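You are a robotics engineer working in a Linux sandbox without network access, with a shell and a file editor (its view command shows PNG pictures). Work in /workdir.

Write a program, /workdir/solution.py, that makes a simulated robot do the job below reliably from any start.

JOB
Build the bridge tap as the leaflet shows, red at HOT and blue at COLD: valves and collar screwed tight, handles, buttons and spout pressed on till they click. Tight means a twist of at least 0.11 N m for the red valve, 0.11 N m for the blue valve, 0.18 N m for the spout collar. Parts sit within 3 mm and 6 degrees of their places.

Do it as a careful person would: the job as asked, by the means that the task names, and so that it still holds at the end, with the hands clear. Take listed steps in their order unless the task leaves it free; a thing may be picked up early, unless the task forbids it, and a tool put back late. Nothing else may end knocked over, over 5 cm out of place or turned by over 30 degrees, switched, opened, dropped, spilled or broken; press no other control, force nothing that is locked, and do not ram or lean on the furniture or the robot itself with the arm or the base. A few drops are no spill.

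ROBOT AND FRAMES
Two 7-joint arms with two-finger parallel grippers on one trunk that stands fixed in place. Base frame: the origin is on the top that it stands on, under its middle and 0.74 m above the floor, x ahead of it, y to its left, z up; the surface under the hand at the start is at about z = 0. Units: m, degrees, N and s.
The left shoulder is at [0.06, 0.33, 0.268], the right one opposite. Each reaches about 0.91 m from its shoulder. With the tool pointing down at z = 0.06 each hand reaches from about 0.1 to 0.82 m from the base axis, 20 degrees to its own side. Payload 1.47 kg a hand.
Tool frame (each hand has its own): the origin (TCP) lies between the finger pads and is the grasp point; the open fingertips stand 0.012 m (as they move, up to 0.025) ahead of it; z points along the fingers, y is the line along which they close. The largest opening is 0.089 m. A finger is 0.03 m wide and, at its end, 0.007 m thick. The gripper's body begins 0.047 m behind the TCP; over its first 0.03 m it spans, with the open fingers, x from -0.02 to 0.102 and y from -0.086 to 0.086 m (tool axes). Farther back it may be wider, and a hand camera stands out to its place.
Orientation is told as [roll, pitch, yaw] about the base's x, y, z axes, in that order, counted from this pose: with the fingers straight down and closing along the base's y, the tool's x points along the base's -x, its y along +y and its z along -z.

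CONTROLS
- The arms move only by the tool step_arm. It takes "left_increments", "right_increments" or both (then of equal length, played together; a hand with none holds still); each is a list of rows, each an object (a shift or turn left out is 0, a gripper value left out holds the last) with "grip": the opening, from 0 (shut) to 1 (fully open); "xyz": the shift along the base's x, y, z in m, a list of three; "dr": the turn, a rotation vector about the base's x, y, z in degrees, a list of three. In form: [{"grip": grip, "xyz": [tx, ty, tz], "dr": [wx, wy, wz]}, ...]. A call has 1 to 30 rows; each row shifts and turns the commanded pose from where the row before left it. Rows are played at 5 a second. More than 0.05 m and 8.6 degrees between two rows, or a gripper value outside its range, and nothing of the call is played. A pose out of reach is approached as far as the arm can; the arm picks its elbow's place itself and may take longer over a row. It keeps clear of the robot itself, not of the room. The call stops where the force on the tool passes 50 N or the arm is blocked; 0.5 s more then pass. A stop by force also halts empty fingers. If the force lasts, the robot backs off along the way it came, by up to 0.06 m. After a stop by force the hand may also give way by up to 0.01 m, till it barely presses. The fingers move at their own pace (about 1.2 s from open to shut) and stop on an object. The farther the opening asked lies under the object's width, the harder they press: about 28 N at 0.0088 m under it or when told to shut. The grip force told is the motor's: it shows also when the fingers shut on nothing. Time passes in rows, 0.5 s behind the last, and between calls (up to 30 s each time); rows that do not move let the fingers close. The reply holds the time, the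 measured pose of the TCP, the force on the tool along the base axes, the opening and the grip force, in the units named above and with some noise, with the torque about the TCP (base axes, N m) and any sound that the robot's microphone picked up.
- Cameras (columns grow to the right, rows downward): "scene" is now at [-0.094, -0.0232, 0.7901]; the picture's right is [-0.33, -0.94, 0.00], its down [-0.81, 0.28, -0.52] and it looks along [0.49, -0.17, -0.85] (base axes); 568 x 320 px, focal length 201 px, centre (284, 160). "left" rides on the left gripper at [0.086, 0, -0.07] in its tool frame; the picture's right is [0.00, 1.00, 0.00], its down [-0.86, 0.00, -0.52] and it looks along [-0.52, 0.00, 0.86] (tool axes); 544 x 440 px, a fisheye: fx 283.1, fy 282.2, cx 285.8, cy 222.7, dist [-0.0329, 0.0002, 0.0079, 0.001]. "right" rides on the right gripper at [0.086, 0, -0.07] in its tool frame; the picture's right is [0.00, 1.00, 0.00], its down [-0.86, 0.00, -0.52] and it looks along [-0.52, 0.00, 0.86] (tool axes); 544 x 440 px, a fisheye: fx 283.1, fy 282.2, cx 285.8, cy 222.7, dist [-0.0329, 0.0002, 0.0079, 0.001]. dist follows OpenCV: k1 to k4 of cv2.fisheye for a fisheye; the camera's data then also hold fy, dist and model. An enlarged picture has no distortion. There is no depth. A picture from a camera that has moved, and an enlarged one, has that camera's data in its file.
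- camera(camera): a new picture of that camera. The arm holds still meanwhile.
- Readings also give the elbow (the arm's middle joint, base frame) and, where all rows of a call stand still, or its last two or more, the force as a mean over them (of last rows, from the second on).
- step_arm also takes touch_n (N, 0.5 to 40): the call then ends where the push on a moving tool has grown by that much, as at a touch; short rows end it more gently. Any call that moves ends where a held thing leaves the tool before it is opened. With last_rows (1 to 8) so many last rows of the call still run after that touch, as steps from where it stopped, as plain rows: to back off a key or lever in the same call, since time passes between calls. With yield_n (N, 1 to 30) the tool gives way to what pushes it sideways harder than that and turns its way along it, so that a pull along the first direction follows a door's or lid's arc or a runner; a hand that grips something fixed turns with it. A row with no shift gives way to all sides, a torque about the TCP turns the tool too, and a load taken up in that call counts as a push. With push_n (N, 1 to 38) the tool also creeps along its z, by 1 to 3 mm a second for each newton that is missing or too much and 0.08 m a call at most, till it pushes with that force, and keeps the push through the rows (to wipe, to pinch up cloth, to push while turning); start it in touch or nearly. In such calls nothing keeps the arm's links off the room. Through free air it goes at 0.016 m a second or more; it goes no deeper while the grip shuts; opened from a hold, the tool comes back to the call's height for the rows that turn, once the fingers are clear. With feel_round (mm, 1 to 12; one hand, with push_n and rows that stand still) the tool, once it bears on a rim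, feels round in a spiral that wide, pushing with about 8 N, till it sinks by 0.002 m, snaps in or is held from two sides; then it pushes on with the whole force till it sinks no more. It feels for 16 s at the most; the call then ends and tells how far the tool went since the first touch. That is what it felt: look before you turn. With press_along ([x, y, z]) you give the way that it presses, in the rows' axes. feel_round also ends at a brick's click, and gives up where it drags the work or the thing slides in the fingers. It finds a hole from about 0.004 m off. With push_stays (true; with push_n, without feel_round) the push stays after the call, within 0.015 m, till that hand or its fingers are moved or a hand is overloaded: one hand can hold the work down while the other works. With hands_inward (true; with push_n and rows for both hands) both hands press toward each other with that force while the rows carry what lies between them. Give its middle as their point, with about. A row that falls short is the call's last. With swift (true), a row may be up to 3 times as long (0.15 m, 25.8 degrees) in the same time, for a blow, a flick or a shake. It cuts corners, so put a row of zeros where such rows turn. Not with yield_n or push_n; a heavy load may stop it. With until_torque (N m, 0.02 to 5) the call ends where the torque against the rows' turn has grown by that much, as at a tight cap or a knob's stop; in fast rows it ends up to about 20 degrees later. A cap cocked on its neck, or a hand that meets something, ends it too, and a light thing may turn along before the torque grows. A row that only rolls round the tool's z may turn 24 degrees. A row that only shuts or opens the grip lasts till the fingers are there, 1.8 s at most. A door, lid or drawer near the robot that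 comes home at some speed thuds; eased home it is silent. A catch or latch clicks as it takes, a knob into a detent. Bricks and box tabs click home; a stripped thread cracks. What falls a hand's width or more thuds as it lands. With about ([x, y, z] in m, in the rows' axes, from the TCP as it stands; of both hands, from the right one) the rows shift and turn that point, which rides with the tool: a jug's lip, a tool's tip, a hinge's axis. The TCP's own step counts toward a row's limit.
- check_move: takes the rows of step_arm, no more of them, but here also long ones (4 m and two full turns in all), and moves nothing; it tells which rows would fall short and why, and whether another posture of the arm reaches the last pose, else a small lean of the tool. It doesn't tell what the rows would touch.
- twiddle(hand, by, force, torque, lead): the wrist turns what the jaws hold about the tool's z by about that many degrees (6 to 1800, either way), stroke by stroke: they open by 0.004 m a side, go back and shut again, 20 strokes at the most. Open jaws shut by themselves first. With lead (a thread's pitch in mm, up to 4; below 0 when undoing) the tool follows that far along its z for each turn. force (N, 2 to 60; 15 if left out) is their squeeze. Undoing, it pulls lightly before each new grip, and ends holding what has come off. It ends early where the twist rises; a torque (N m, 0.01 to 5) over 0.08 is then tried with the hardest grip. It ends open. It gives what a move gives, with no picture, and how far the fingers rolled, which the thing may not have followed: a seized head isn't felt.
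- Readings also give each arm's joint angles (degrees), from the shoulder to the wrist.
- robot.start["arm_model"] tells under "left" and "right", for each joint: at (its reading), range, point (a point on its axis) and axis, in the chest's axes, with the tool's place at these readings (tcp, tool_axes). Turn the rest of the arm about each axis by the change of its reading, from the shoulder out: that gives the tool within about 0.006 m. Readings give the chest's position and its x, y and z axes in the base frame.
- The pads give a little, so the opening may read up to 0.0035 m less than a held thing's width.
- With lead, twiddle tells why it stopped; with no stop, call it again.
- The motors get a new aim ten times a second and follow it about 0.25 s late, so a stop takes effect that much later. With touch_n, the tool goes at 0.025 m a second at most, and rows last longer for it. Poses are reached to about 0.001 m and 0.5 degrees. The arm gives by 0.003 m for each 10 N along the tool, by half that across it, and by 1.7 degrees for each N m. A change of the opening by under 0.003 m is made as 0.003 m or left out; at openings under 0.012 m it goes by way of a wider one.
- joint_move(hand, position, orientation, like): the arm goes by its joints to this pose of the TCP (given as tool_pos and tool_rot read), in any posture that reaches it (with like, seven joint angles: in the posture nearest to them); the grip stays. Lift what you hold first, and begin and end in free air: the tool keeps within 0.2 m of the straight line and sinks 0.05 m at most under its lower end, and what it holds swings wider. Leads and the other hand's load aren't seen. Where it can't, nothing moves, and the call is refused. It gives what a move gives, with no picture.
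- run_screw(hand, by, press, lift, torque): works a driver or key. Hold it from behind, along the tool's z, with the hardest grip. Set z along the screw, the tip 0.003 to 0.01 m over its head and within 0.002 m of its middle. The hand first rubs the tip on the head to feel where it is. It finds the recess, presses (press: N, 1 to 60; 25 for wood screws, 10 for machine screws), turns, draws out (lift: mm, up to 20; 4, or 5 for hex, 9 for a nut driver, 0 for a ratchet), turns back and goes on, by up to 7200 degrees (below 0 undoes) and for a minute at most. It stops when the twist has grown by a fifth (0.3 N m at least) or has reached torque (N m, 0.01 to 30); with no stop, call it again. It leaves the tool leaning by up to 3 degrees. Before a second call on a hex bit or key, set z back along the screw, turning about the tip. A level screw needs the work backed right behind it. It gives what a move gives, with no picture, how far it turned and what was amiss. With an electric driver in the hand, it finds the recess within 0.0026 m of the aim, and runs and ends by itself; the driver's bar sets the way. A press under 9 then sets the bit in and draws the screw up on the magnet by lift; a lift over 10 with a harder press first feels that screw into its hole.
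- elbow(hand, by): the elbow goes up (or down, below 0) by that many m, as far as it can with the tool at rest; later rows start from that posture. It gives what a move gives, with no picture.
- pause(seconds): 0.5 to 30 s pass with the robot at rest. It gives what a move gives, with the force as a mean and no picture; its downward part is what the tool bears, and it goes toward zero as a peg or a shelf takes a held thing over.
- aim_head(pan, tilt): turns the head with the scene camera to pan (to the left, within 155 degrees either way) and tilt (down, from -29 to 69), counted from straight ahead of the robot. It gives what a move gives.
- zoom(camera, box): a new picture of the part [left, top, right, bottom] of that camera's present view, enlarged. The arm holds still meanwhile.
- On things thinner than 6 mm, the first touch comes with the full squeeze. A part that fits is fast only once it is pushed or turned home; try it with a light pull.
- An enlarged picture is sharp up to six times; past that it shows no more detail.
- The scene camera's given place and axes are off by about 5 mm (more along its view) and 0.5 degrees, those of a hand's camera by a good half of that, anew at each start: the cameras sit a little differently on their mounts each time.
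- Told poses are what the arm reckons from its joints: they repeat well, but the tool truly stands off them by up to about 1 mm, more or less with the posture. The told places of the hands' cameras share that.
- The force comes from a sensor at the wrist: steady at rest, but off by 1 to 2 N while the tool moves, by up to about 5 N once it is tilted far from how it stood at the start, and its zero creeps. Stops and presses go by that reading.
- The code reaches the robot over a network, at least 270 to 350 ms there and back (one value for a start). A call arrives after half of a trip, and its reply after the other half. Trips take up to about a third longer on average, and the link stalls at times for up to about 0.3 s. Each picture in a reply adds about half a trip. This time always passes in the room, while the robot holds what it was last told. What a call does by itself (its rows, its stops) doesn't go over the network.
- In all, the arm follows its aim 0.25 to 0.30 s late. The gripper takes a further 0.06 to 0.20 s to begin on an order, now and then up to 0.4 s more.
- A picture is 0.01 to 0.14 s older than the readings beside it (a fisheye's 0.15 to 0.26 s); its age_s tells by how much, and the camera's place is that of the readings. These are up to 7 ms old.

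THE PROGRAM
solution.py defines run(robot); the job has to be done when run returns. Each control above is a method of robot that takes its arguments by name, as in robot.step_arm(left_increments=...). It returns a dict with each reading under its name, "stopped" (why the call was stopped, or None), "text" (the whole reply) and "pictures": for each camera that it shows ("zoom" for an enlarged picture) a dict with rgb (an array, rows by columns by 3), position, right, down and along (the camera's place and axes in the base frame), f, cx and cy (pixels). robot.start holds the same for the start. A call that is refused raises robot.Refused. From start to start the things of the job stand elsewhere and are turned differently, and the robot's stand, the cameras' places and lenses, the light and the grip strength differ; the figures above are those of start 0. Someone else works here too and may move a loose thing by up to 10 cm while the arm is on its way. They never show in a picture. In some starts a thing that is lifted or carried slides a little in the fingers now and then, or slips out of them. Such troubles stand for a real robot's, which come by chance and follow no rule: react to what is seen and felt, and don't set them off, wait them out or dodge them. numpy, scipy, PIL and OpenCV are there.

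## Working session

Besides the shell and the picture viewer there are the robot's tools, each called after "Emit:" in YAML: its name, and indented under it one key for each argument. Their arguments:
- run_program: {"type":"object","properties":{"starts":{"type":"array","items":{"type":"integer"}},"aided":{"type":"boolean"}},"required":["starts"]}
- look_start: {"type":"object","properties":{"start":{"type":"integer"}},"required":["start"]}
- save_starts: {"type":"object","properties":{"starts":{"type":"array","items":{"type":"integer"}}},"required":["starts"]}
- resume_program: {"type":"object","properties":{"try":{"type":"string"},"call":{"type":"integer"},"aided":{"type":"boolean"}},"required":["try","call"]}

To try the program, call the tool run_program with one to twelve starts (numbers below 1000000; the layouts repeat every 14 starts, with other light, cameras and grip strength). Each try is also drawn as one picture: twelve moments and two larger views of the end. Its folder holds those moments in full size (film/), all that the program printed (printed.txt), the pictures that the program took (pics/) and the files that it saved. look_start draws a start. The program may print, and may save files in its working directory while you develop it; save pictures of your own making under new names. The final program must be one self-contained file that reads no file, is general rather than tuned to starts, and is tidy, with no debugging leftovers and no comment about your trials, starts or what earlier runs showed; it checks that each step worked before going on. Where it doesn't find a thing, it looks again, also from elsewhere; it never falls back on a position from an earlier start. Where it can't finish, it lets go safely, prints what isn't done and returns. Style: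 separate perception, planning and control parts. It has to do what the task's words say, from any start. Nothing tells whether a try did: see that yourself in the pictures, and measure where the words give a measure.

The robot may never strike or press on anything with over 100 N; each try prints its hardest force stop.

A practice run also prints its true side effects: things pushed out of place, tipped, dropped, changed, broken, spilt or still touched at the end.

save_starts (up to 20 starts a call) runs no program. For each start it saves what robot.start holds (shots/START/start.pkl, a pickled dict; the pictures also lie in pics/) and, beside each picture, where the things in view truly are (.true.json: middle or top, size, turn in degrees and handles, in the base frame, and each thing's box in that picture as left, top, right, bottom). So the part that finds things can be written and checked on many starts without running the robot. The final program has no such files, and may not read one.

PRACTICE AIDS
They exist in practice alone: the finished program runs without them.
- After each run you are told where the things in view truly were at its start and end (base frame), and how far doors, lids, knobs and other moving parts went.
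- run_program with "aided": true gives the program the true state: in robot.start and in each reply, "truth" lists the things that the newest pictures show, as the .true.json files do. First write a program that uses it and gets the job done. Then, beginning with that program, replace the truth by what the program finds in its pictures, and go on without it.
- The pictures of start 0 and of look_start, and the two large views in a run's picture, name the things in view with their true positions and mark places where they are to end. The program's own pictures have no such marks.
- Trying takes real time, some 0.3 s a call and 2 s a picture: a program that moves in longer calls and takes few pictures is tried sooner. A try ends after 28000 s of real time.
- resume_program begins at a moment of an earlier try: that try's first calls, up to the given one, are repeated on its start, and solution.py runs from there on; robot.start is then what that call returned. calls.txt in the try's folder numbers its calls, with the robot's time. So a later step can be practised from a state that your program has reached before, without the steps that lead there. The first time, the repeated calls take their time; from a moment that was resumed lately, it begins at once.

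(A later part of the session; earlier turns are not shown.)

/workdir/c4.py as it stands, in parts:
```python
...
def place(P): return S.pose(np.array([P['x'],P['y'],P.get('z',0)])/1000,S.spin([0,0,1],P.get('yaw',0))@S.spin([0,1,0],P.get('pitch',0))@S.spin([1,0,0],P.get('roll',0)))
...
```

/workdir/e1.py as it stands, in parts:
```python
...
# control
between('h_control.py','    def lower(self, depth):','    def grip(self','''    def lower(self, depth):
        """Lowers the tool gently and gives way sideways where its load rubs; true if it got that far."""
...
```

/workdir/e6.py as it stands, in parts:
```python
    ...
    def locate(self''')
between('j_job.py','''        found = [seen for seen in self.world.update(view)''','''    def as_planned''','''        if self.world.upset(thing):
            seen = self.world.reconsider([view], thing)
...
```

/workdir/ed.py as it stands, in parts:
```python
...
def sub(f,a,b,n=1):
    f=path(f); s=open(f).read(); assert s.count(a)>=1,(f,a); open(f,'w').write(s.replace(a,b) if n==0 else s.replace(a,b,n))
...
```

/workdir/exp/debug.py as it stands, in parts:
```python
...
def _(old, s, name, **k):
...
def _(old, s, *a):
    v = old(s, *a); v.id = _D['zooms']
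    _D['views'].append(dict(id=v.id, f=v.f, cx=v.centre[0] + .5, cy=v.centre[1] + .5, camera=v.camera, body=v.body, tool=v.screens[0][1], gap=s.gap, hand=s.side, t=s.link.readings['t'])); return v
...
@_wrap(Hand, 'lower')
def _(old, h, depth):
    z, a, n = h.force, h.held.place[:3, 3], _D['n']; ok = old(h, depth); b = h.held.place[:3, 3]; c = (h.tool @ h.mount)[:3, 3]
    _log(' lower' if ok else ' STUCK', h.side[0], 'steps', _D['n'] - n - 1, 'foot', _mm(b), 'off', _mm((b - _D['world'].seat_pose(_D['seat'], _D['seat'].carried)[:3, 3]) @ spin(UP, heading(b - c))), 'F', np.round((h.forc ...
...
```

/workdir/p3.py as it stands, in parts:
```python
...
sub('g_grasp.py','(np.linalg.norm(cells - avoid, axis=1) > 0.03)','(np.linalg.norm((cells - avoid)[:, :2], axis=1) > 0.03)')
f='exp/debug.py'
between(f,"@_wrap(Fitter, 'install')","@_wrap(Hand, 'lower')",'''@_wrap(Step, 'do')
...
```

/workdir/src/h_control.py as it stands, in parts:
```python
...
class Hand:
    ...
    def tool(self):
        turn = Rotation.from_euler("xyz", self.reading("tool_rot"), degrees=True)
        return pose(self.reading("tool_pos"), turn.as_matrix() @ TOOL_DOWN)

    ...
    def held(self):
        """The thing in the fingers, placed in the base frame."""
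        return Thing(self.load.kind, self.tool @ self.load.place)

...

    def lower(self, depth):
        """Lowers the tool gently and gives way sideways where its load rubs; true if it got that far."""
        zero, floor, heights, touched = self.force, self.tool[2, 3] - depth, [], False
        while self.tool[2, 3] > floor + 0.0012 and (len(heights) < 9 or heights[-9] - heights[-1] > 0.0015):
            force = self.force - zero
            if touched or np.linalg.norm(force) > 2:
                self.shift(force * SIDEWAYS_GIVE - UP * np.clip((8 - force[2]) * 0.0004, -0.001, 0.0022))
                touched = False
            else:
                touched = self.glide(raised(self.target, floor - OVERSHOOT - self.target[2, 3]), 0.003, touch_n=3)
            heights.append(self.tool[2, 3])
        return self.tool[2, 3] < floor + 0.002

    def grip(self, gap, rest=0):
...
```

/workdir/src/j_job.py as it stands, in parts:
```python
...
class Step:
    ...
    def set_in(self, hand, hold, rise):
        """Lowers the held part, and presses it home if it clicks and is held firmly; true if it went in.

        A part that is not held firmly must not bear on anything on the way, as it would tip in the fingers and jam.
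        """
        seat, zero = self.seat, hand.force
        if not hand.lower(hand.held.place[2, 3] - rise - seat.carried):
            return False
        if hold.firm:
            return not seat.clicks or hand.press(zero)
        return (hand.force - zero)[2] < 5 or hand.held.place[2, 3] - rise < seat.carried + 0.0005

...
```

```bash
cd /workdir && python3 - <<'E'
from ed import *
sub('h_control.py','''    def lower(self, depth):
        """Lowers the tool gently and gives way sideways where its load rubs; true if it got that far."""''','''    def lower(self, depth, slack):
        """Lowers the tool gently, giving way sideways where its load rubs; true if it got within slack of the depth."""''')
sub('h_control.py','''        return self.tool[2, 3] < floor + 0.002
''','''        return self.tool[2, 3] < floor + slack
''')
sub('j_job.py','''        seat, zero = self.seat, hand.force
        if not hand.lower(hand.held.place[2, 3] - rise - seat.carried):
            return False
''','''        seat, zero = self.seat, hand.force
        if not hand.lower(hand.held.place[2, 3] - rise - seat.carried, 0.0045 if hold.firm and seat.clicks else 0.002):
            return False
''')
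sub('exp/debug.py','''def _(old, h, depth):
    z, a, n = h.force, h.held.place[:3, 3], _D['n']; ok = old(h, depth)''','''def _(old, h, depth, slack):
    z, a, n = h.force, h.held.place[:3, 3], _D['n']; ok = old(h, depth, slack)''')
E
grep -n "\.lower(" src/*.py exp/inject*.py | cut -c1-100; ./mk.sh; awk 'length>120{print FNR": "$0}' solution.py; ./mk.sh exp/debug.py
```

```text
src/j_job.py:293:        if not hand.lower(hand.held.place[2, 3] - rise - seat.carried, 0.0045 if ho
```

Emit:
run_program:
  starts: [76,80,82,83,84,85,86,87,88,89]
  aided: false

```text
start 76: the program ran to its end; ended at 1411 s after 787 calls; force stops 0; side effects: none; picture: runs/040_start76/film.png
truly, at the start (base frame, m): valve shroud middle [0.207, -0.257, 0.016], turned -38.0 degrees; valve shroud middle [0.351, -0.069, 0.016], turned 45.0 degrees; nylon bush middle [0.253, -0.468, 0.013], turned 16.0 degrees; red valve middle [0.08, 0.135, 0.012], turned 32.0 degrees; cross handle middle [0.209, 0.378, 0.011], turned 112.0 degrees; red index button middle [0.322, 0.192, 0.008], turned 164.0 degrees; blue valve middle [0.053, 0.221, 0.012], turned -68.0 degrees; cross handle middle [0.35, 0.389, 0.011], turned 128.0 degrees; blue index button middle [0.353, 0.233, 0.008], turned -3.0 degrees; spout collar middle [0.323, -0.227, 0.013], turned 165.0 degrees; swan neck spout middle [0.384, -0.395, 0.092], turned 37.0 degrees; leaflet middle [0.502, 0.052, 0.133], turned -87.0 degrees; spout block middle [0.371, -0.377, 0.02], turned 37.0 degrees
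truly, at the end (base frame, m): valve shroud middle [0.229, -0.14, 0.131], turned -58.0 degrees; valve shroud middle [0.23, 0.04, 0.131], turned 25.0 degrees; nylon bush middle [0.23, -0.05, 0.127], turned 32.0 degrees; red valve middle [0.23, 0.04, 0.128], turned -123.0 degrees; cross handle middle [0.23, -0.14, 0.161], turned -90.0 degrees; red index button middle [0.23, 0.04, 0.175], turned 141.0 degrees; blue valve middle [0.23, -0.14, 0.128], turned -40.0 degrees; cross handle middle [0.23, 0.04, 0.161], turned 90.0 degrees; blue index button middle [0.23, -0.14, 0.175], turned -164.0 degrees; spout collar middle [0.23, -0.05, 0.133], turned 149.0 degrees; swan neck spout middle [0.181, -0.05, 0.199], turned -90.0 degrees
Setback with the blue valve at COLD: the right hand fell short.
Setback with the blue valve at COLD: the right hand fell short.
The tap is built.

start 80: the program ran to its end; ended at 1318 s after 721 calls; force stops 0; side effects: none; picture: runs/040_start80/film.png
truly, at the start (base frame, m): valve shroud middle [0.161, -0.06, 0.016], turned 126.0 degrees; valve shroud middle [0.346, -0.181, 0.016], turned -164.0 degrees; nylon bush middle [0.155, -0.212, 0.013], turned -19.0 degrees; red valve middle [0.141, 0.142, 0.012], turned -26.0 degrees; cross handle middle [0.29, 0.396, 0.011], turned 110.0 degrees; red index button middle [0.141, 0.004, 0.008], turned 96.0 degrees; blue valve middle [0.275, 0.291, 0.012], turned 28.0 degrees; cross handle middle [0.407, 0.347, 0.011], turned 66.0 degrees; blue index button middle [0.354, 0.252, 0.008], turned -123.0 degrees; spout collar middle [0.199, -0.324, 0.013], turned -38.0 degrees; swan neck spout middle [0.356, -0.465, 0.092], turned 14.0 degrees; valve block middle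 [0.259, 0.223, 0.01], turned -67.0 degrees; leaflet middle [0.556, -0.026, 0.133], turned -101.0 degrees
truly, at the end (base frame, m): valve shroud middle [0.229, -0.14, 0.131], turned 66.0 degrees; valve shroud middle [0.231, 0.041, 0.131], turned -144.0 degrees; nylon bush middle [0.23, -0.05, 0.127], turned -76.0 degrees; red valve middle [0.23, 0.04, 0.128], turned -140.0 degrees; cross handle middle [0.23, 0.04, 0.161], turned 0.0 degrees; red index button middle [0.23, 0.04, 0.175], turned -3.0 degrees; blue valve middle [0.23, -0.14, 0.128], turned -59.0 degrees; cross handle middle [0.23, -0.14, 0.161], turned 0.0 degrees; blue index button middle [0.23, -0.14, 0.175], turned -176.0 degrees; spout collar middle [0.23, -0.05, 0.133], turned -93.0 degrees; swan neck spout middle [0.181, -0.05, 0.199], turned -90.0 degrees; spout block middle [0.35, -0.444, 0.02], turned 14.0 degrees
The tap is built.

start 82: the program ran to its end; ended at 2401 s after 1344 calls; force stops 0; side effects: none; picture: runs/040_start82/film.png
truly, at the start (base frame, m): valve shroud middle [0.116, -0.194, 0.016], turned 114.0 degrees; valve shroud middle [0.069, -0.529, 0.016], turned -103.0 degrees; nylon bush middle [0.122, -0.593, 0.013], turned -84.0 degrees; red valve middle [0.237, -0.079, 0.012], turned -110.0 degrees; cross handle middle [0.153, 0.192, 0.011], turned -176.0 degrees; red index button middle [0.313, -0.226, 0.008], turned -17.0 degrees; blue valve middle [0.144, 0.047, 0.012], turned 167.0 degrees; cross handle middle [0.356, 0.119, 0.011], turned -104.0 degrees; blue index button middle [0.279, 0.005, 0.008], turned -103.0 degrees; spout collar middle [0.377, -0.463, 0.013], turned -82.0 degrees; swan neck spout middle [0.388, -0.631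, 0.092], turned 23.0 degrees; leaflet middle [0.559, -0.264, 0.133], turned -91.0 degrees; spout block middle [0.38, -0.611, 0.02], turned 23.0 degrees; valve block middle [0.2, 0.0, 0.01], turned -90.0 degrees
truly, at the end (base frame, m): valve shroud middle [0.23, -0.341, 0.131], turned 54.0 degrees; valve shroud middle [0.23, -0.16, 0.131], turned 35.0 degrees; red valve middle [0.23, -0.16, 0.128], turned -40.0 degrees; cross handle middle [0.23, -0.34, 0.161], turned 0.0 degrees; red index button middle [0.23, -0.16, 0.175], turned 3.0 degrees; blue valve middle [0.23, -0.34, 0.128], turned 2.0 degrees; cross handle middle [0.23, -0.16, 0.161], turned -180.0 degrees; blue index button middle [0.23, -0.34, 0.175], turned -103.0 degrees; spout collar middle [0.23, -0.25, 0.133], turned -58.0 degrees; swan neck spout middle [0.181, -0.251, 0.199], turned -89.0 degrees; leaflet middle [0.559, -0.264, 0.133], turned -91.0 degrees
Setback with the red index button at HOT: the red index button did not come between the fingers as it should.
Setback with the blue index button at COLD: the blue index button at COLD did not go in.
Setback with the blue index button at COLD: the blue index button at COLD did not click.
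Setback with the blue index button at COLD: the blue index button at COLD did not click.
Setback with the blue index button at COLD: the blue index button at COLD did not go in.
The tap is built.

start 83: the program ran to its end; ended at 1403 s after 798 calls; force stops 0; side effects: none; picture: runs/040_start83/film.png
truly, at the start (base frame, m): valve shroud middle [0.323, -0.323, 0.016], turned -83.0 degrees; valve shroud middle [0.385, -0.358, 0.016], turned -6.0 degrees; nylon bush middle [0.065, -0.527, 0.013], turned -58.0 degrees; red valve middle [0.115, -0.012, 0.012], turned 59.0 degrees; cross handle middle [0.265, 0.201, 0.011], turned 29.0 degrees; red index button middle [0.331, -0.141, 0.008], turned 74.0 degrees; blue valve middle [0.128, 0.059, 0.012], turned 26.0 degrees; cross handle middle [0.343, 0.026, 0.011], turned -178.0 degrees; blue index button middle [0.381, -0.056, 0.008], turned 143.0 degrees; spout collar middle [0.323, -0.398, 0.013], turned -106.0 degrees; swan neck spout middle [0.326, -0.609, 0.092], turned 14.0 degrees; spout block middle [0.321, -0.587, 0.02], turned 14.0 degrees; leaflet middle [0.582, -0.257, 0.133], turned -91.0 degrees; valve block middle [0.184, 0.01, 0.01], turned -85.0 degrees
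truly, at the end (base frame, m): valve shroud middle [0.231, -0.339, 0.131], turned 145.0 degrees; valve shroud middle [0.231, -0.16, 0.131], turned -146.0 degrees; red valve middle [0.23, -0.16, 0.128], turned -40.0 degrees; cross handle middle [0.23, -0.16, 0.161], turned 0.0 degrees; red index button middle [0.23, -0.16, 0.175], turned 56.0 degrees; blue valve middle [0.23, -0.34, 0.128], turned -163.0 degrees; cross handle middle [0.23, -0.34, 0.161], turned -90.0 degrees; blue index button middle [0.23, -0.34, 0.175], turned -179.0 degrees; spout collar middle [0.23, -0.25, 0.132], turned -145.0 degrees; swan neck spout middle [0.181, -0.251, 0.199], turned -89.0 degrees; leaflet middle [0.582, -0.257, 0.133], turned -91.0 degrees
The tap is built.

start 84: the program ran to its end; ended at 1351 s after 723 calls; force stops 0; side effects: none; picture: runs/040_start84/film.png
truly, at the start (base frame, m): valve shroud middle [0.413, -0.673, 0.016], turned -138.0 degrees; valve shroud middle [0.315, -0.503, 0.016], turned 49.0 degrees; nylon bush middle [0.271, -0.341, 0.013], turned -16.0 degrees; red valve middle [0.173, -0.208, 0.012], turned -105.0 degrees; cross handle middle [0.067, -0.176, 0.011], turned -37.0 degrees; red index button middle [0.294, -0.117, 0.008], turned -53.0 degrees; blue valve middle [0.138, -0.073, 0.012], turned -141.0 degrees; cross handle middle [0.125, 0.043, 0.011], turned -45.0 degrees; blue index button middle [0.303, -0.062, 0.008], turned 56.0 degrees; spout collar middle [0.413, -0.165, 0.013], turned -97.0 degrees; swan neck spout middle [0.719, -0.425, 0.092], turned 45.0 degrees; leaflet middle [0.534, -0.062, 0.133], turned -47.0 degrees; valve block middle [0.141, -0.141, 0.01], turned -45.0 degrees
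truly, at the end (base frame, m): valve shroud middle [0.403, -0.36, 0.131], turned -114.0 degrees; valve shroud middle [0.275, -0.233, 0.131], turned 113.0 degrees; nylon bush middle [0.271, -0.341, 0.013], turned -16.0 degrees; red valve middle [0.276, -0.233, 0.128], turned -16.0 degrees; cross handle middle [0.276, -0.233, 0.161], turned 45.0 degrees; red index button middle [0.276, -0.233, 0.175], turned -62.0 degrees; blue valve middle [0.403, -0.361, 0.128], turned -17.0 degrees; cross handle middle [0.403, -0.361, 0.161], turned -135.0 degrees; blue index button middle [0.4, -0.272, 0.01], turned 96.0 degrees; spout collar middle [0.413, -0.165, 0.013], turned -97.0 degrees; swan neck spout middle [0.719, -0.425, 0.092], turned 45.0 degrees
Setback with the blue index button at COLD: the blue index button slipped out of the fingers.
Setback with the blue index button at COLD: the blue index button cannot be reached.
Setback with the blue index button at COLD: the blue index button cannot be reached.
Setback with the blue index button at COLD: the blue index button cannot be reached.
Setback with the blue index button at COLD: the blue index button cannot be reached.
Setback with the blue index button at COLD: the blue index button cannot be reached.
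Setback with the blue index button at COLD: the blue index button cannot be reached.
Setback with the blue index button at COLD: the blue index button cannot be reached.
Setback with the blue index button at COLD: the blue index button cannot be reached.
Stopped because the blue index button cannot be reached. Not done: blue index button at COLD, nylon bush, spout collar, swan neck spout.

start 85: the program ran to its end; ended at 1140 s after 659 calls; force stops 0; side effects: none; picture: runs/040_start85/film.png
truly, at the start (base frame, m): valve shroud middle [0.108, -0.185, 0.016], turned 39.0 degrees; valve shroud middle [0.371, -0.097, 0.016], turned 42.0 degrees; nylon bush middle [0.535, -0.325, 0.013], turned 41.0 degrees; red valve middle [0.113, 0.092, 0.012], turned -107.0 degrees; cross handle middle [0.226, 0.371, 0.011], turned -83.0 degrees; red index button middle [0.299, 0.042, 0.008], turned -1.0 degrees; blue valve middle [0.115, 0.192, 0.012], turned -179.0 degrees; cross handle middle [0.379, 0.111, 0.011], turned 74.0 degrees; blue index button middle [0.291, 0.095, 0.008], turned -177.0 degrees; spout collar middle [0.305, -0.199, 0.013], turned 147.0 degrees; swan neck spout middle [0.219, -0.471, 0.092], turned -35.0 degrees; leaflet middle [0.573, 0.011, 0.133], turned -81.0 degrees; valve block middle [0.2, 0.2, 0.01], turned -90.0 degrees; spout block middle [0.231, -0.453, 0.02], turned -35.0 degrees
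truly, at the end (base frame, m): valve shroud middle [0.23, 0.04, 0.131], turned 19.0 degrees; valve shroud middle [0.23, -0.14, 0.131], turned 23.0 degrees; nylon bush middle [0.23, -0.05, 0.127], turned 101.0 degrees; red valve middle [0.23, 0.04, 0.128], turned -119.0 degrees; cross handle middle [0.23, -0.14, 0.161], turned 1.0 degrees; red index button middle [0.23, 0.04, 0.175], turned -29.0 degrees; blue valve middle [0.23, -0.14, 0.128], turned -100.0 degrees; cross handle middle [0.23, 0.04, 0.161], turned 90.0 degrees; blue index button middle [0.23, -0.14, 0.175], turned 162.0 degrees; spout collar middle [0.23, -0.05, 0.133], turned 131.0 degrees; swan neck spout middle [0.181, -0.051, 0.199], turned -89.0 degrees; spout block middle [0.231, -0.454, 0.02], turned -35.0 degrees
The tap is built.

start 86: the program ran to its end; ended at 3319 s after 1965 calls; force stops 0; side effects: none; picture: runs/040_start86/film.png
truly, at the start (base frame, m): valve shroud middle [0.189, -0.573, 0.016], turned 59.0 degrees; valve shroud middle [0.388, -0.446, 0.016], turned 158.0 degrees; nylon bush middle [0.188, -0.452, 0.013], turned 63.0 degrees; red valve middle [0.12, 0.01, 0.012], turned -49.0 degrees; cross handle middle [0.203, 0.194, 0.011], turned 30.0 degrees; red index button middle [0.396, -0.056, 0.008], turned 78.0 degrees; blue valve middle [0.18, 0.077, 0.012], turned 78.0 degrees; cross handle middle [0.382, 0.032, 0.011], turned 180.0 degrees; blue index button middle [0.28, -0.018, 0.008], turned -91.0 degrees; spout collar middle [0.307, -0.354, 0.013], turned -40.0 degrees; swan neck spout middle [0.32, -0.667, 0.092], turned 29.0 degrees; leaflet middle [0.57, -0.151, 0.133], turned -92.0 degrees; spout block middle [0.309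, -0.648, 0.02], turned 29.0 degrees; valve block middle [0.202, 0.006, 0.01], turned -100.0 degrees
truly, at the end (base frame, m): valve shroud middle [0.23, -0.16, 0.131], turned -160.0 degrees; valve shroud middle [0.23, -0.34, 0.131], turned -23.0 degrees; nylon bush middle [0.23, -0.25, 0.127], turned -135.0 degrees; red valve middle [0.23, -0.16, 0.128], turned -116.0 degrees; cross handle middle [0.23, -0.16, 0.161], turned 0.0 degrees; red index button middle [0.23, -0.16, 0.175], turned 57.0 degrees; blue valve middle [0.23, -0.34, 0.128], turned -45.0 degrees; cross handle middle [0.23, -0.34, 0.161], turned 0.0 degrees; blue index button middle [0.23, -0.34, 0.175], turned 50.0 degrees; spout collar middle [0.23, -0.25, 0.133], turned -1.0 degrees; swan neck spout middle [0.324, -0.703, 0.093], turned 49.0 degrees; spout block middle [0.308, -0.688, 0.02], turned 45.0 degrees
Setback with the valve shroud at HOT: the right hand met something.
Setback with the swan neck spout: the swan neck spout was not found.
Setback with the swan neck spout: the swan neck spout was not found.
Setback with the swan neck spout: the swan neck spout was not found.
Setback with the swan neck spout: the swan neck spout was not found.
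Setback with the swan neck spout: the swan neck spout was not found.
Setback with the swan neck spout: the swan neck spout was not found.
Setback with the swan neck spout: the swan neck spout was not found.
Setback with the swan neck spout: the swan neck spout was not found.
Setback with the swan neck spout: the swan neck spout was not found.
Stopped because the swan neck spout was not found. Not done: swan neck spout.

start 87: the program ran to its end; ended at 1392 s after 776 calls; force stops 0; side effects: none; picture: runs/040_start87/film.png
truly, at the start (base frame, m): valve shroud middle [0.39, -0.142, 0.016], turned -138.0 degrees; valve shroud middle [0.599, -0.341, 0.016], turned 57.0 degrees; nylon bush middle [0.421, -0.445, 0.013], turned -55.0 degrees; red valve middle [0.223, -0.179, 0.012], turned 111.0 degrees; cross handle middle [0.028, -0.208, 0.011], turned 84.0 degrees; red index button middle [0.314, -0.072, 0.008], turned -61.0 degrees; blue valve middle [0.141, -0.056, 0.012], turned 37.0 degrees; cross handle middle [0.171, 0.032, 0.011], turned 55.0 degrees; blue index button middle [0.213, -0.066, 0.008], turned 149.0 degrees; spout collar middle [0.52, -0.412, 0.013], turned -120.0 degrees; swan neck spout middle [0.618, -0.562, 0.092], turned 23.0 degrees; leaflet middle [0.575, -0.031, 0.133], turned -28.0 degrees; spout block middle [0.609, -0.542, 0.02], turned 23.0 degrees; valve block middle [0.133, -0.108, 0.01], turned -32.0 degrees
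truly, at the end (base frame, m): valve shroud middle [0.275, -0.234, 0.131], turned -152.0 degrees; valve shroud middle [0.403, -0.361, 0.131], turned 41.0 degrees; nylon bush middle [0.339, -0.297, 0.127], turned -29.0 degrees; red valve middle [0.276, -0.233, 0.128], turned 7.0 degrees; cross handle middle [0.403, -0.361, 0.161], turned 135.0 degrees; red index button middle [0.276, -0.233, 0.175], turned -56.0 degrees; blue valve middle [0.403, -0.361, 0.128], turned -59.0 degrees; cross handle middle [0.276, -0.233, 0.161], turned 45.0 degrees; blue index button middle [0.403, -0.361, 0.175], turned 94.0 degrees; spout collar middle [0.339, -0.297, 0.133], turned -52.0 degrees; swan neck spout middle [0.305, -0.332, 0.199], turned -45.0 degrees
The tap is built.

start 88: the program ran to its end; ended at 1222 s after 687 calls; force stops 0; side effects: none; picture: runs/040_start88/film.png
truly, at the start (base frame, m): valve shroud middle [0.159, -0.151, 0.016], turned 4.0 degrees; valve shroud middle [0.178, -0.378, 0.016], turned -108.0 degrees; nylon bush middle [0.147, -0.098, 0.013], turned -77.0 degrees; red valve middle [0.12, 0.173, 0.012], turned -142.0 degrees; cross handle middle [0.191, 0.393, 0.011], turned -107.0 degrees; red index button middle [0.309, 0.017, 0.008], turned -170.0 degrees; blue valve middle [0.264, 0.226, 0.012], turned -2.0 degrees; cross handle middle [0.282, 0.297, 0.011], turned -61.0 degrees; blue index button middle [0.305, 0.136, 0.008], turned -6.0 degrees; spout collar middle [0.298, -0.271, 0.013], turned -148.0 degrees; swan neck spout middle [0.361, -0.427, 0.092], turned -27.0 degrees; leaflet middle [0.54, -0.07, 0.133], turned -87.0 degrees; spout block middle [0.371, -0.408, 0.02], turned -27.0 degrees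; valve block middle [0.2, 0.2, 0.01], turned -90.0 degrees
truly, at the end (base frame, m): valve shroud middle [0.231, -0.14, 0.131], turned -16.0 degrees; valve shroud middle [0.23, 0.04, 0.131], turned -126.0 degrees; nylon bush middle [0.23, -0.05, 0.127], turned -58.0 degrees; red valve middle [0.23, 0.04, 0.128], turned -120.0 degrees; cross handle middle [0.23, -0.14, 0.161], turned -180.0 degrees; red index button middle [0.23, 0.04, 0.175], turned 169.0 degrees; blue valve middle [0.23, -0.14, 0.128], turned -113.0 degrees; cross handle middle [0.23, 0.04, 0.161], turned -90.0 degrees; blue index button middle [0.23, -0.14, 0.175], turned -31.0 degrees; spout collar middle [0.23, -0.05, 0.133], turned -123.0 degrees; swan neck spout middle [0.181, -0.051, 0.199], turned -89.0 degrees
Setback with the valve shroud at HOT: the valve shroud at HOT does not sit right.
The tap is built.

start 89: the program ran to its end; ended at 1338 s after 754 calls; force stops 0; side effects: none; picture: runs/040_start89/film.png
truly, at the start (base frame, m): valve shroud middle [0.005, -0.539, 0.016], turned -163.0 degrees; valve shroud middle [0.056, -0.176, 0.016], turned 7.0 degrees; nylon bush middle [0.389, -0.366, 0.013], turned 46.0 degrees; red valve middle [0.212, 0.037, 0.041], turned -95.0 degrees; cross handle middle [0.095, 0.207, 0.011], turned 19.0 degrees; red index button middle [0.28, 0.078, 0.008], turned -87.0 degrees; blue valve middle [0.127, 0.092, 0.012], turned 116.0 degrees; cross handle middle [0.457, 0.144, 0.011], turned 69.0 degrees; blue index button middle [0.406, 0.072, 0.008], turned -68.0 degrees; spout collar middle [0.292, -0.344, 0.013], turned -136.0 degrees; swan neck spout middle [0.262, -0.579, 0.092], turned -21.0 degrees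; spout block middle [0.269, -0.558, 0.02], turned -21.0 degrees; leaflet middle [0.547, -0.243, 0.133], turned -93.0 degrees; valve block middle [0.214, 0.065, 0.01], turned -95.0 degrees
truly, at the end (base frame, m): valve shroud middle [0.231, -0.06, 0.131], turned 97.0 degrees; valve shroud middle [0.23, -0.239, 0.131], turned -53.0 degrees; nylon bush middle [0.23, -0.15, 0.127], turned 107.0 degrees; red valve middle [0.23, -0.06, 0.128], turned -120.0 degrees; cross handle middle [0.23, -0.06, 0.161], turned -90.0 degrees; red index button middle [0.23, -0.06, 0.175], turned -108.0 degrees; blue valve middle [0.23, -0.24, 0.128], turned -42.0 degrees; cross handle middle [0.23, -0.24, 0.161], turned 90.0 degrees; blue index button middle [0.23, -0.24, 0.175], turned -88.0 degrees; spout collar middle [0.23, -0.15, 0.133], turned -111.0 degrees; swan neck spout middle [0.181, -0.15, 0.199], turned -90.0 degrees; spout block middle [0.269, -0.558, 0.02], turned -20.0 degrees
The tap is built.
```

```bash
cd /workdir; wc -l src/*; ls runs | tail -15; cat lg.sh; grep -n "" runs/040_start86/out.txt | tail -60 | cut -c1-220
```

```text
   286 src/a_head.py
   245 src/b_parts.py
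    51 src/b_room.py
   276 src/c_vision.py
    37 src/d_table.py
   335 src/d_zfind.py
   251 src/d_zworld.py
   204 src/e_arm.py
   142 src/f_plan.py
   231 src/g_grasp.py
    48 src/g_look.py
   240 src/h_control.py
   188 src/i_crew.py
   485 src/j_job.py
  3019 total
038_start77
038_start78
038_start79
038_start80
038_start81
040_start76
040_start80
040_start82
040_start83
040_start84
040_start85
040_start86
040_start87
040_start88
040_start89
#!/bin/bash
# lg.sh run_start [pattern to keep] : compact log
grep -E "${2:-=====|TROUBLE|STUCK|lower|plan|NOT |NO CLICK|tight|STRAYED|NOWAY|REFUSED|stopped|END|Error}" /workdir/runs/$1/out.txt | sed "s/  */ /g;s/'//g;s/, /,/g" | cut -c1-${W:-170}
299:2508.6  view (390, 391, 392, 393) 1.3s valve block 1.64 | missing ['spout block', 'swan neck spout']
300:2524.9  view (394, 395, 396, 397) 0.7s valve block 1.75 | missing ['spout block', 'swan neck spout']
301:2533.5  view (398, 399, 400, 401) 0.9s valve block 1.79 | missing ['spout block', 'swan neck spout']
302:2549.4  view (402, 403, 404, 405) 0.8s valve block 1.76 | missing ['spout block', 'swan neck spout']
303:2571.2  view (406, 407, 408, 409) 0.5s  | missing ['spout block', 'swan neck spout']
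304:2586.2  view (410, 411, 412, 413) 0.6s  | missing ['spout block', 'swan neck spout']
305:2599.9  view (414, 415, 416, 417) 0.8s  | missing ['spout block', 'swan neck spout']
306:2615.0  view (418, 419, 420, 421) 0.7s  | missing ['spout block', 'swan neck spout']
307:2630.4  view (422, 423, 424, 425) 0.7s  | missing ['spout block', 'swan neck spout']
308:2647.1  view (426, 427, 428, 429) 1.0s valve block 1.74 | missing ['spout block', 'swan neck spout']
309:2668.3  view (430, 431, 432, 433) 1.0s valve block 0.43 | missing ['spout block', 'swan neck spout']
310:2676.6  view (434, 435, 436, 437) 0.9s  | missing ['spout block', 'swan neck spout']
311:2687.4  view (438, 439, 440, 441) 0.7s  | missing ['spout block', 'swan neck spout']
312:2687.4 TROUBLE the swan neck spout was not found ['do', 'bring', 'locate'] call 1576
313:2701.3  view 442 0.3s valve block 1.80 | missing ['spout block', 'swan neck spout']
314:2716.9  view (443, 444, 445, 446) 1.2s valve block 1.65 | missing ['spout block', 'swan neck spout']
315:2726.1  view (447, 448, 449, 450) 1.1s valve block 1.64 | missing ['spout block', 'swan neck spout']
316:2743.2  view (451, 452, 453, 454) 1.0s valve block 1.73 | missing ['spout block', 'swan neck spout']
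317:2754.3  view (455, 456, 457, 458) 1.0s valve block 1.75 | missing ['spout block', 'swan neck spout']
318:2767.4  view (459, 460, 461, 462) 0.8s  | missing ['spout block', 'swan neck spout']
319:2787.6  view (463, 464, 465, 466) 0.8s  | missing ['spout block', 'swan neck spout']
320:2799.0  view (467, 468, 469, 470) 0.7s  | missing ['spout block', 'swan neck spout']
321:2820.0  view (471, 472, 473, 474) 1.1s valve block 0.44 | missing ['spout block', 'swan neck spout']
322:2837.7  view (475, 476, 477, 478) 0.7s  | missing ['spout block', 'swan neck spout']
323:2849.2  view (479, 480, 481, 482) 0.8s  | missing ['spout block', 'swan neck spout']
324:2862.1  view (483, 484, 485, 486) 0.7s valve block 1.75 | missing ['spout block', 'swan neck spout']
325:2875.7  view (487, 488, 489, 490) 0.9s  | missing ['spout block', 'swan neck spout']
326:2890.7  view (491, 492, 493, 494) 0.8s  | missing ['spout block', 'swan neck spout']
327:2890.7 TROUBLE the swan neck spout was not found ['do', 'bring', 'locate'] call 1703
328:2910.3  view (495, 496, 497, 498) 1.4s valve block 1.65 | missing ['spout block', 'swan neck spout']
329:2926.6  view (499, 500, 501, 502) 0.6s  | missing ['spout block', 'swan neck spout']
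330:2945.7  view (503, 504, 505, 506) 0.8s valve block 1.65 | missing ['spout block', 'swan neck spout']
331:2964.7  view (507, 508, 509, 510) 1.2s valve block 1.64 | missing ['spout block', 'swan neck spout']
332:2978.9  view (511, 512, 513, 514) 1.2s valve block 1.75 | missing ['spout block', 'swan neck spout']
333:2994.9  view (515, 516, 517, 518) 0.8s  | missing ['spout block', 'swan neck spout']
334:3008.1  view (519, 520, 521, 522) 1.1s valve block 1.73 | missing ['spout block', 'swan neck spout']
335:3019.4  view (523, 524, 525, 526) 1.3s valve block 1.68 | missing ['spout block', 'swan neck spout']
336:3031.1  view (527, 528, 529, 530) 0.8s  | missing ['spout block', 'swan neck spout']
337:3045.5  view (531, 532, 533, 534) 0.9s  | missing ['spout block', 'swan neck spout']
338:3066.0  view (535, 536, 537, 538) 1.1s valve block 0.43 | missing ['spout block', 'swan neck spout']
339:3073.9  view 539 0.4s valve block 1.83 | missing ['spout block', 'swan neck spout']
340:3080.4  view (540, 541, 542, 543) 0.6s  | missing ['spout block', 'swan neck spout']
341:3097.0  view (544, 545, 546, 547) 0.8s  | missing ['spout block', 'swan neck spout']
342:3097.0 TROUBLE the swan neck spout was not found ['do', 'bring', 'locate'] call 1828
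343:3110.5  view (548, 549, 550, 551) 1.1s valve block 1.65 | missing ['spout block', 'swan neck spout']
344:3126.0  view (552, 553, 554, 555) 0.8s valve block 1.75 | missing ['spout block', 'swan neck spout']
345:3144.2  view (556, 557, 558, 559) 1.1s valve block 1.71 | missing ['spout block', 'swan neck spout']
346:3157.2  view (560, 561, 562, 563) 0.8s  | missing ['spout block', 'swan neck spout']
347:3169.9  view (564, 565, 566, 567) 0.8s  | missing ['spout block', 'swan neck spout']
348:3181.1  view (568, 569, 570, 571) 0.6s  | missing ['spout block', 'swan neck spout']
349:3200.6  view (572, 573, 574, 575) 0.9s valve block 0.43 | missing ['spout block', 'swan neck spout']
350:3209.9  view (576, 577, 578, 579) 1.0s valve block 1.78 | missing ['spout block', 'swan neck spout']
351:3222.7  view (580, 581, 582, 583) 0.9s  | missing ['spout block', 'swan neck spout']
352:3243.8  view (584, 585, 586, 587) 0.6s  | missing ['spout block', 'swan neck spout']
353:3257.6  view (588, 589, 590, 591) 0.6s  | missing ['spout block', 'swan neck spout']
354:3270.2  view (592, 593, 594, 595) 0.5s  | missing ['spout block', 'swan neck spout']
355:3283.2  view (596, 597, 598, 599) 0.6s  | missing ['spout block', 'swan neck spout']
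356:3303.4  view (600, 601, 602, 603) 0.6s  | missing ['spout block', 'swan neck spout']
357:3303.4 TROUBLE the swan neck spout was not found ['do', 'bring', 'locate'] call 1959
358:3318.7 END troubles 10 MB [352, 335] cpu 622
```

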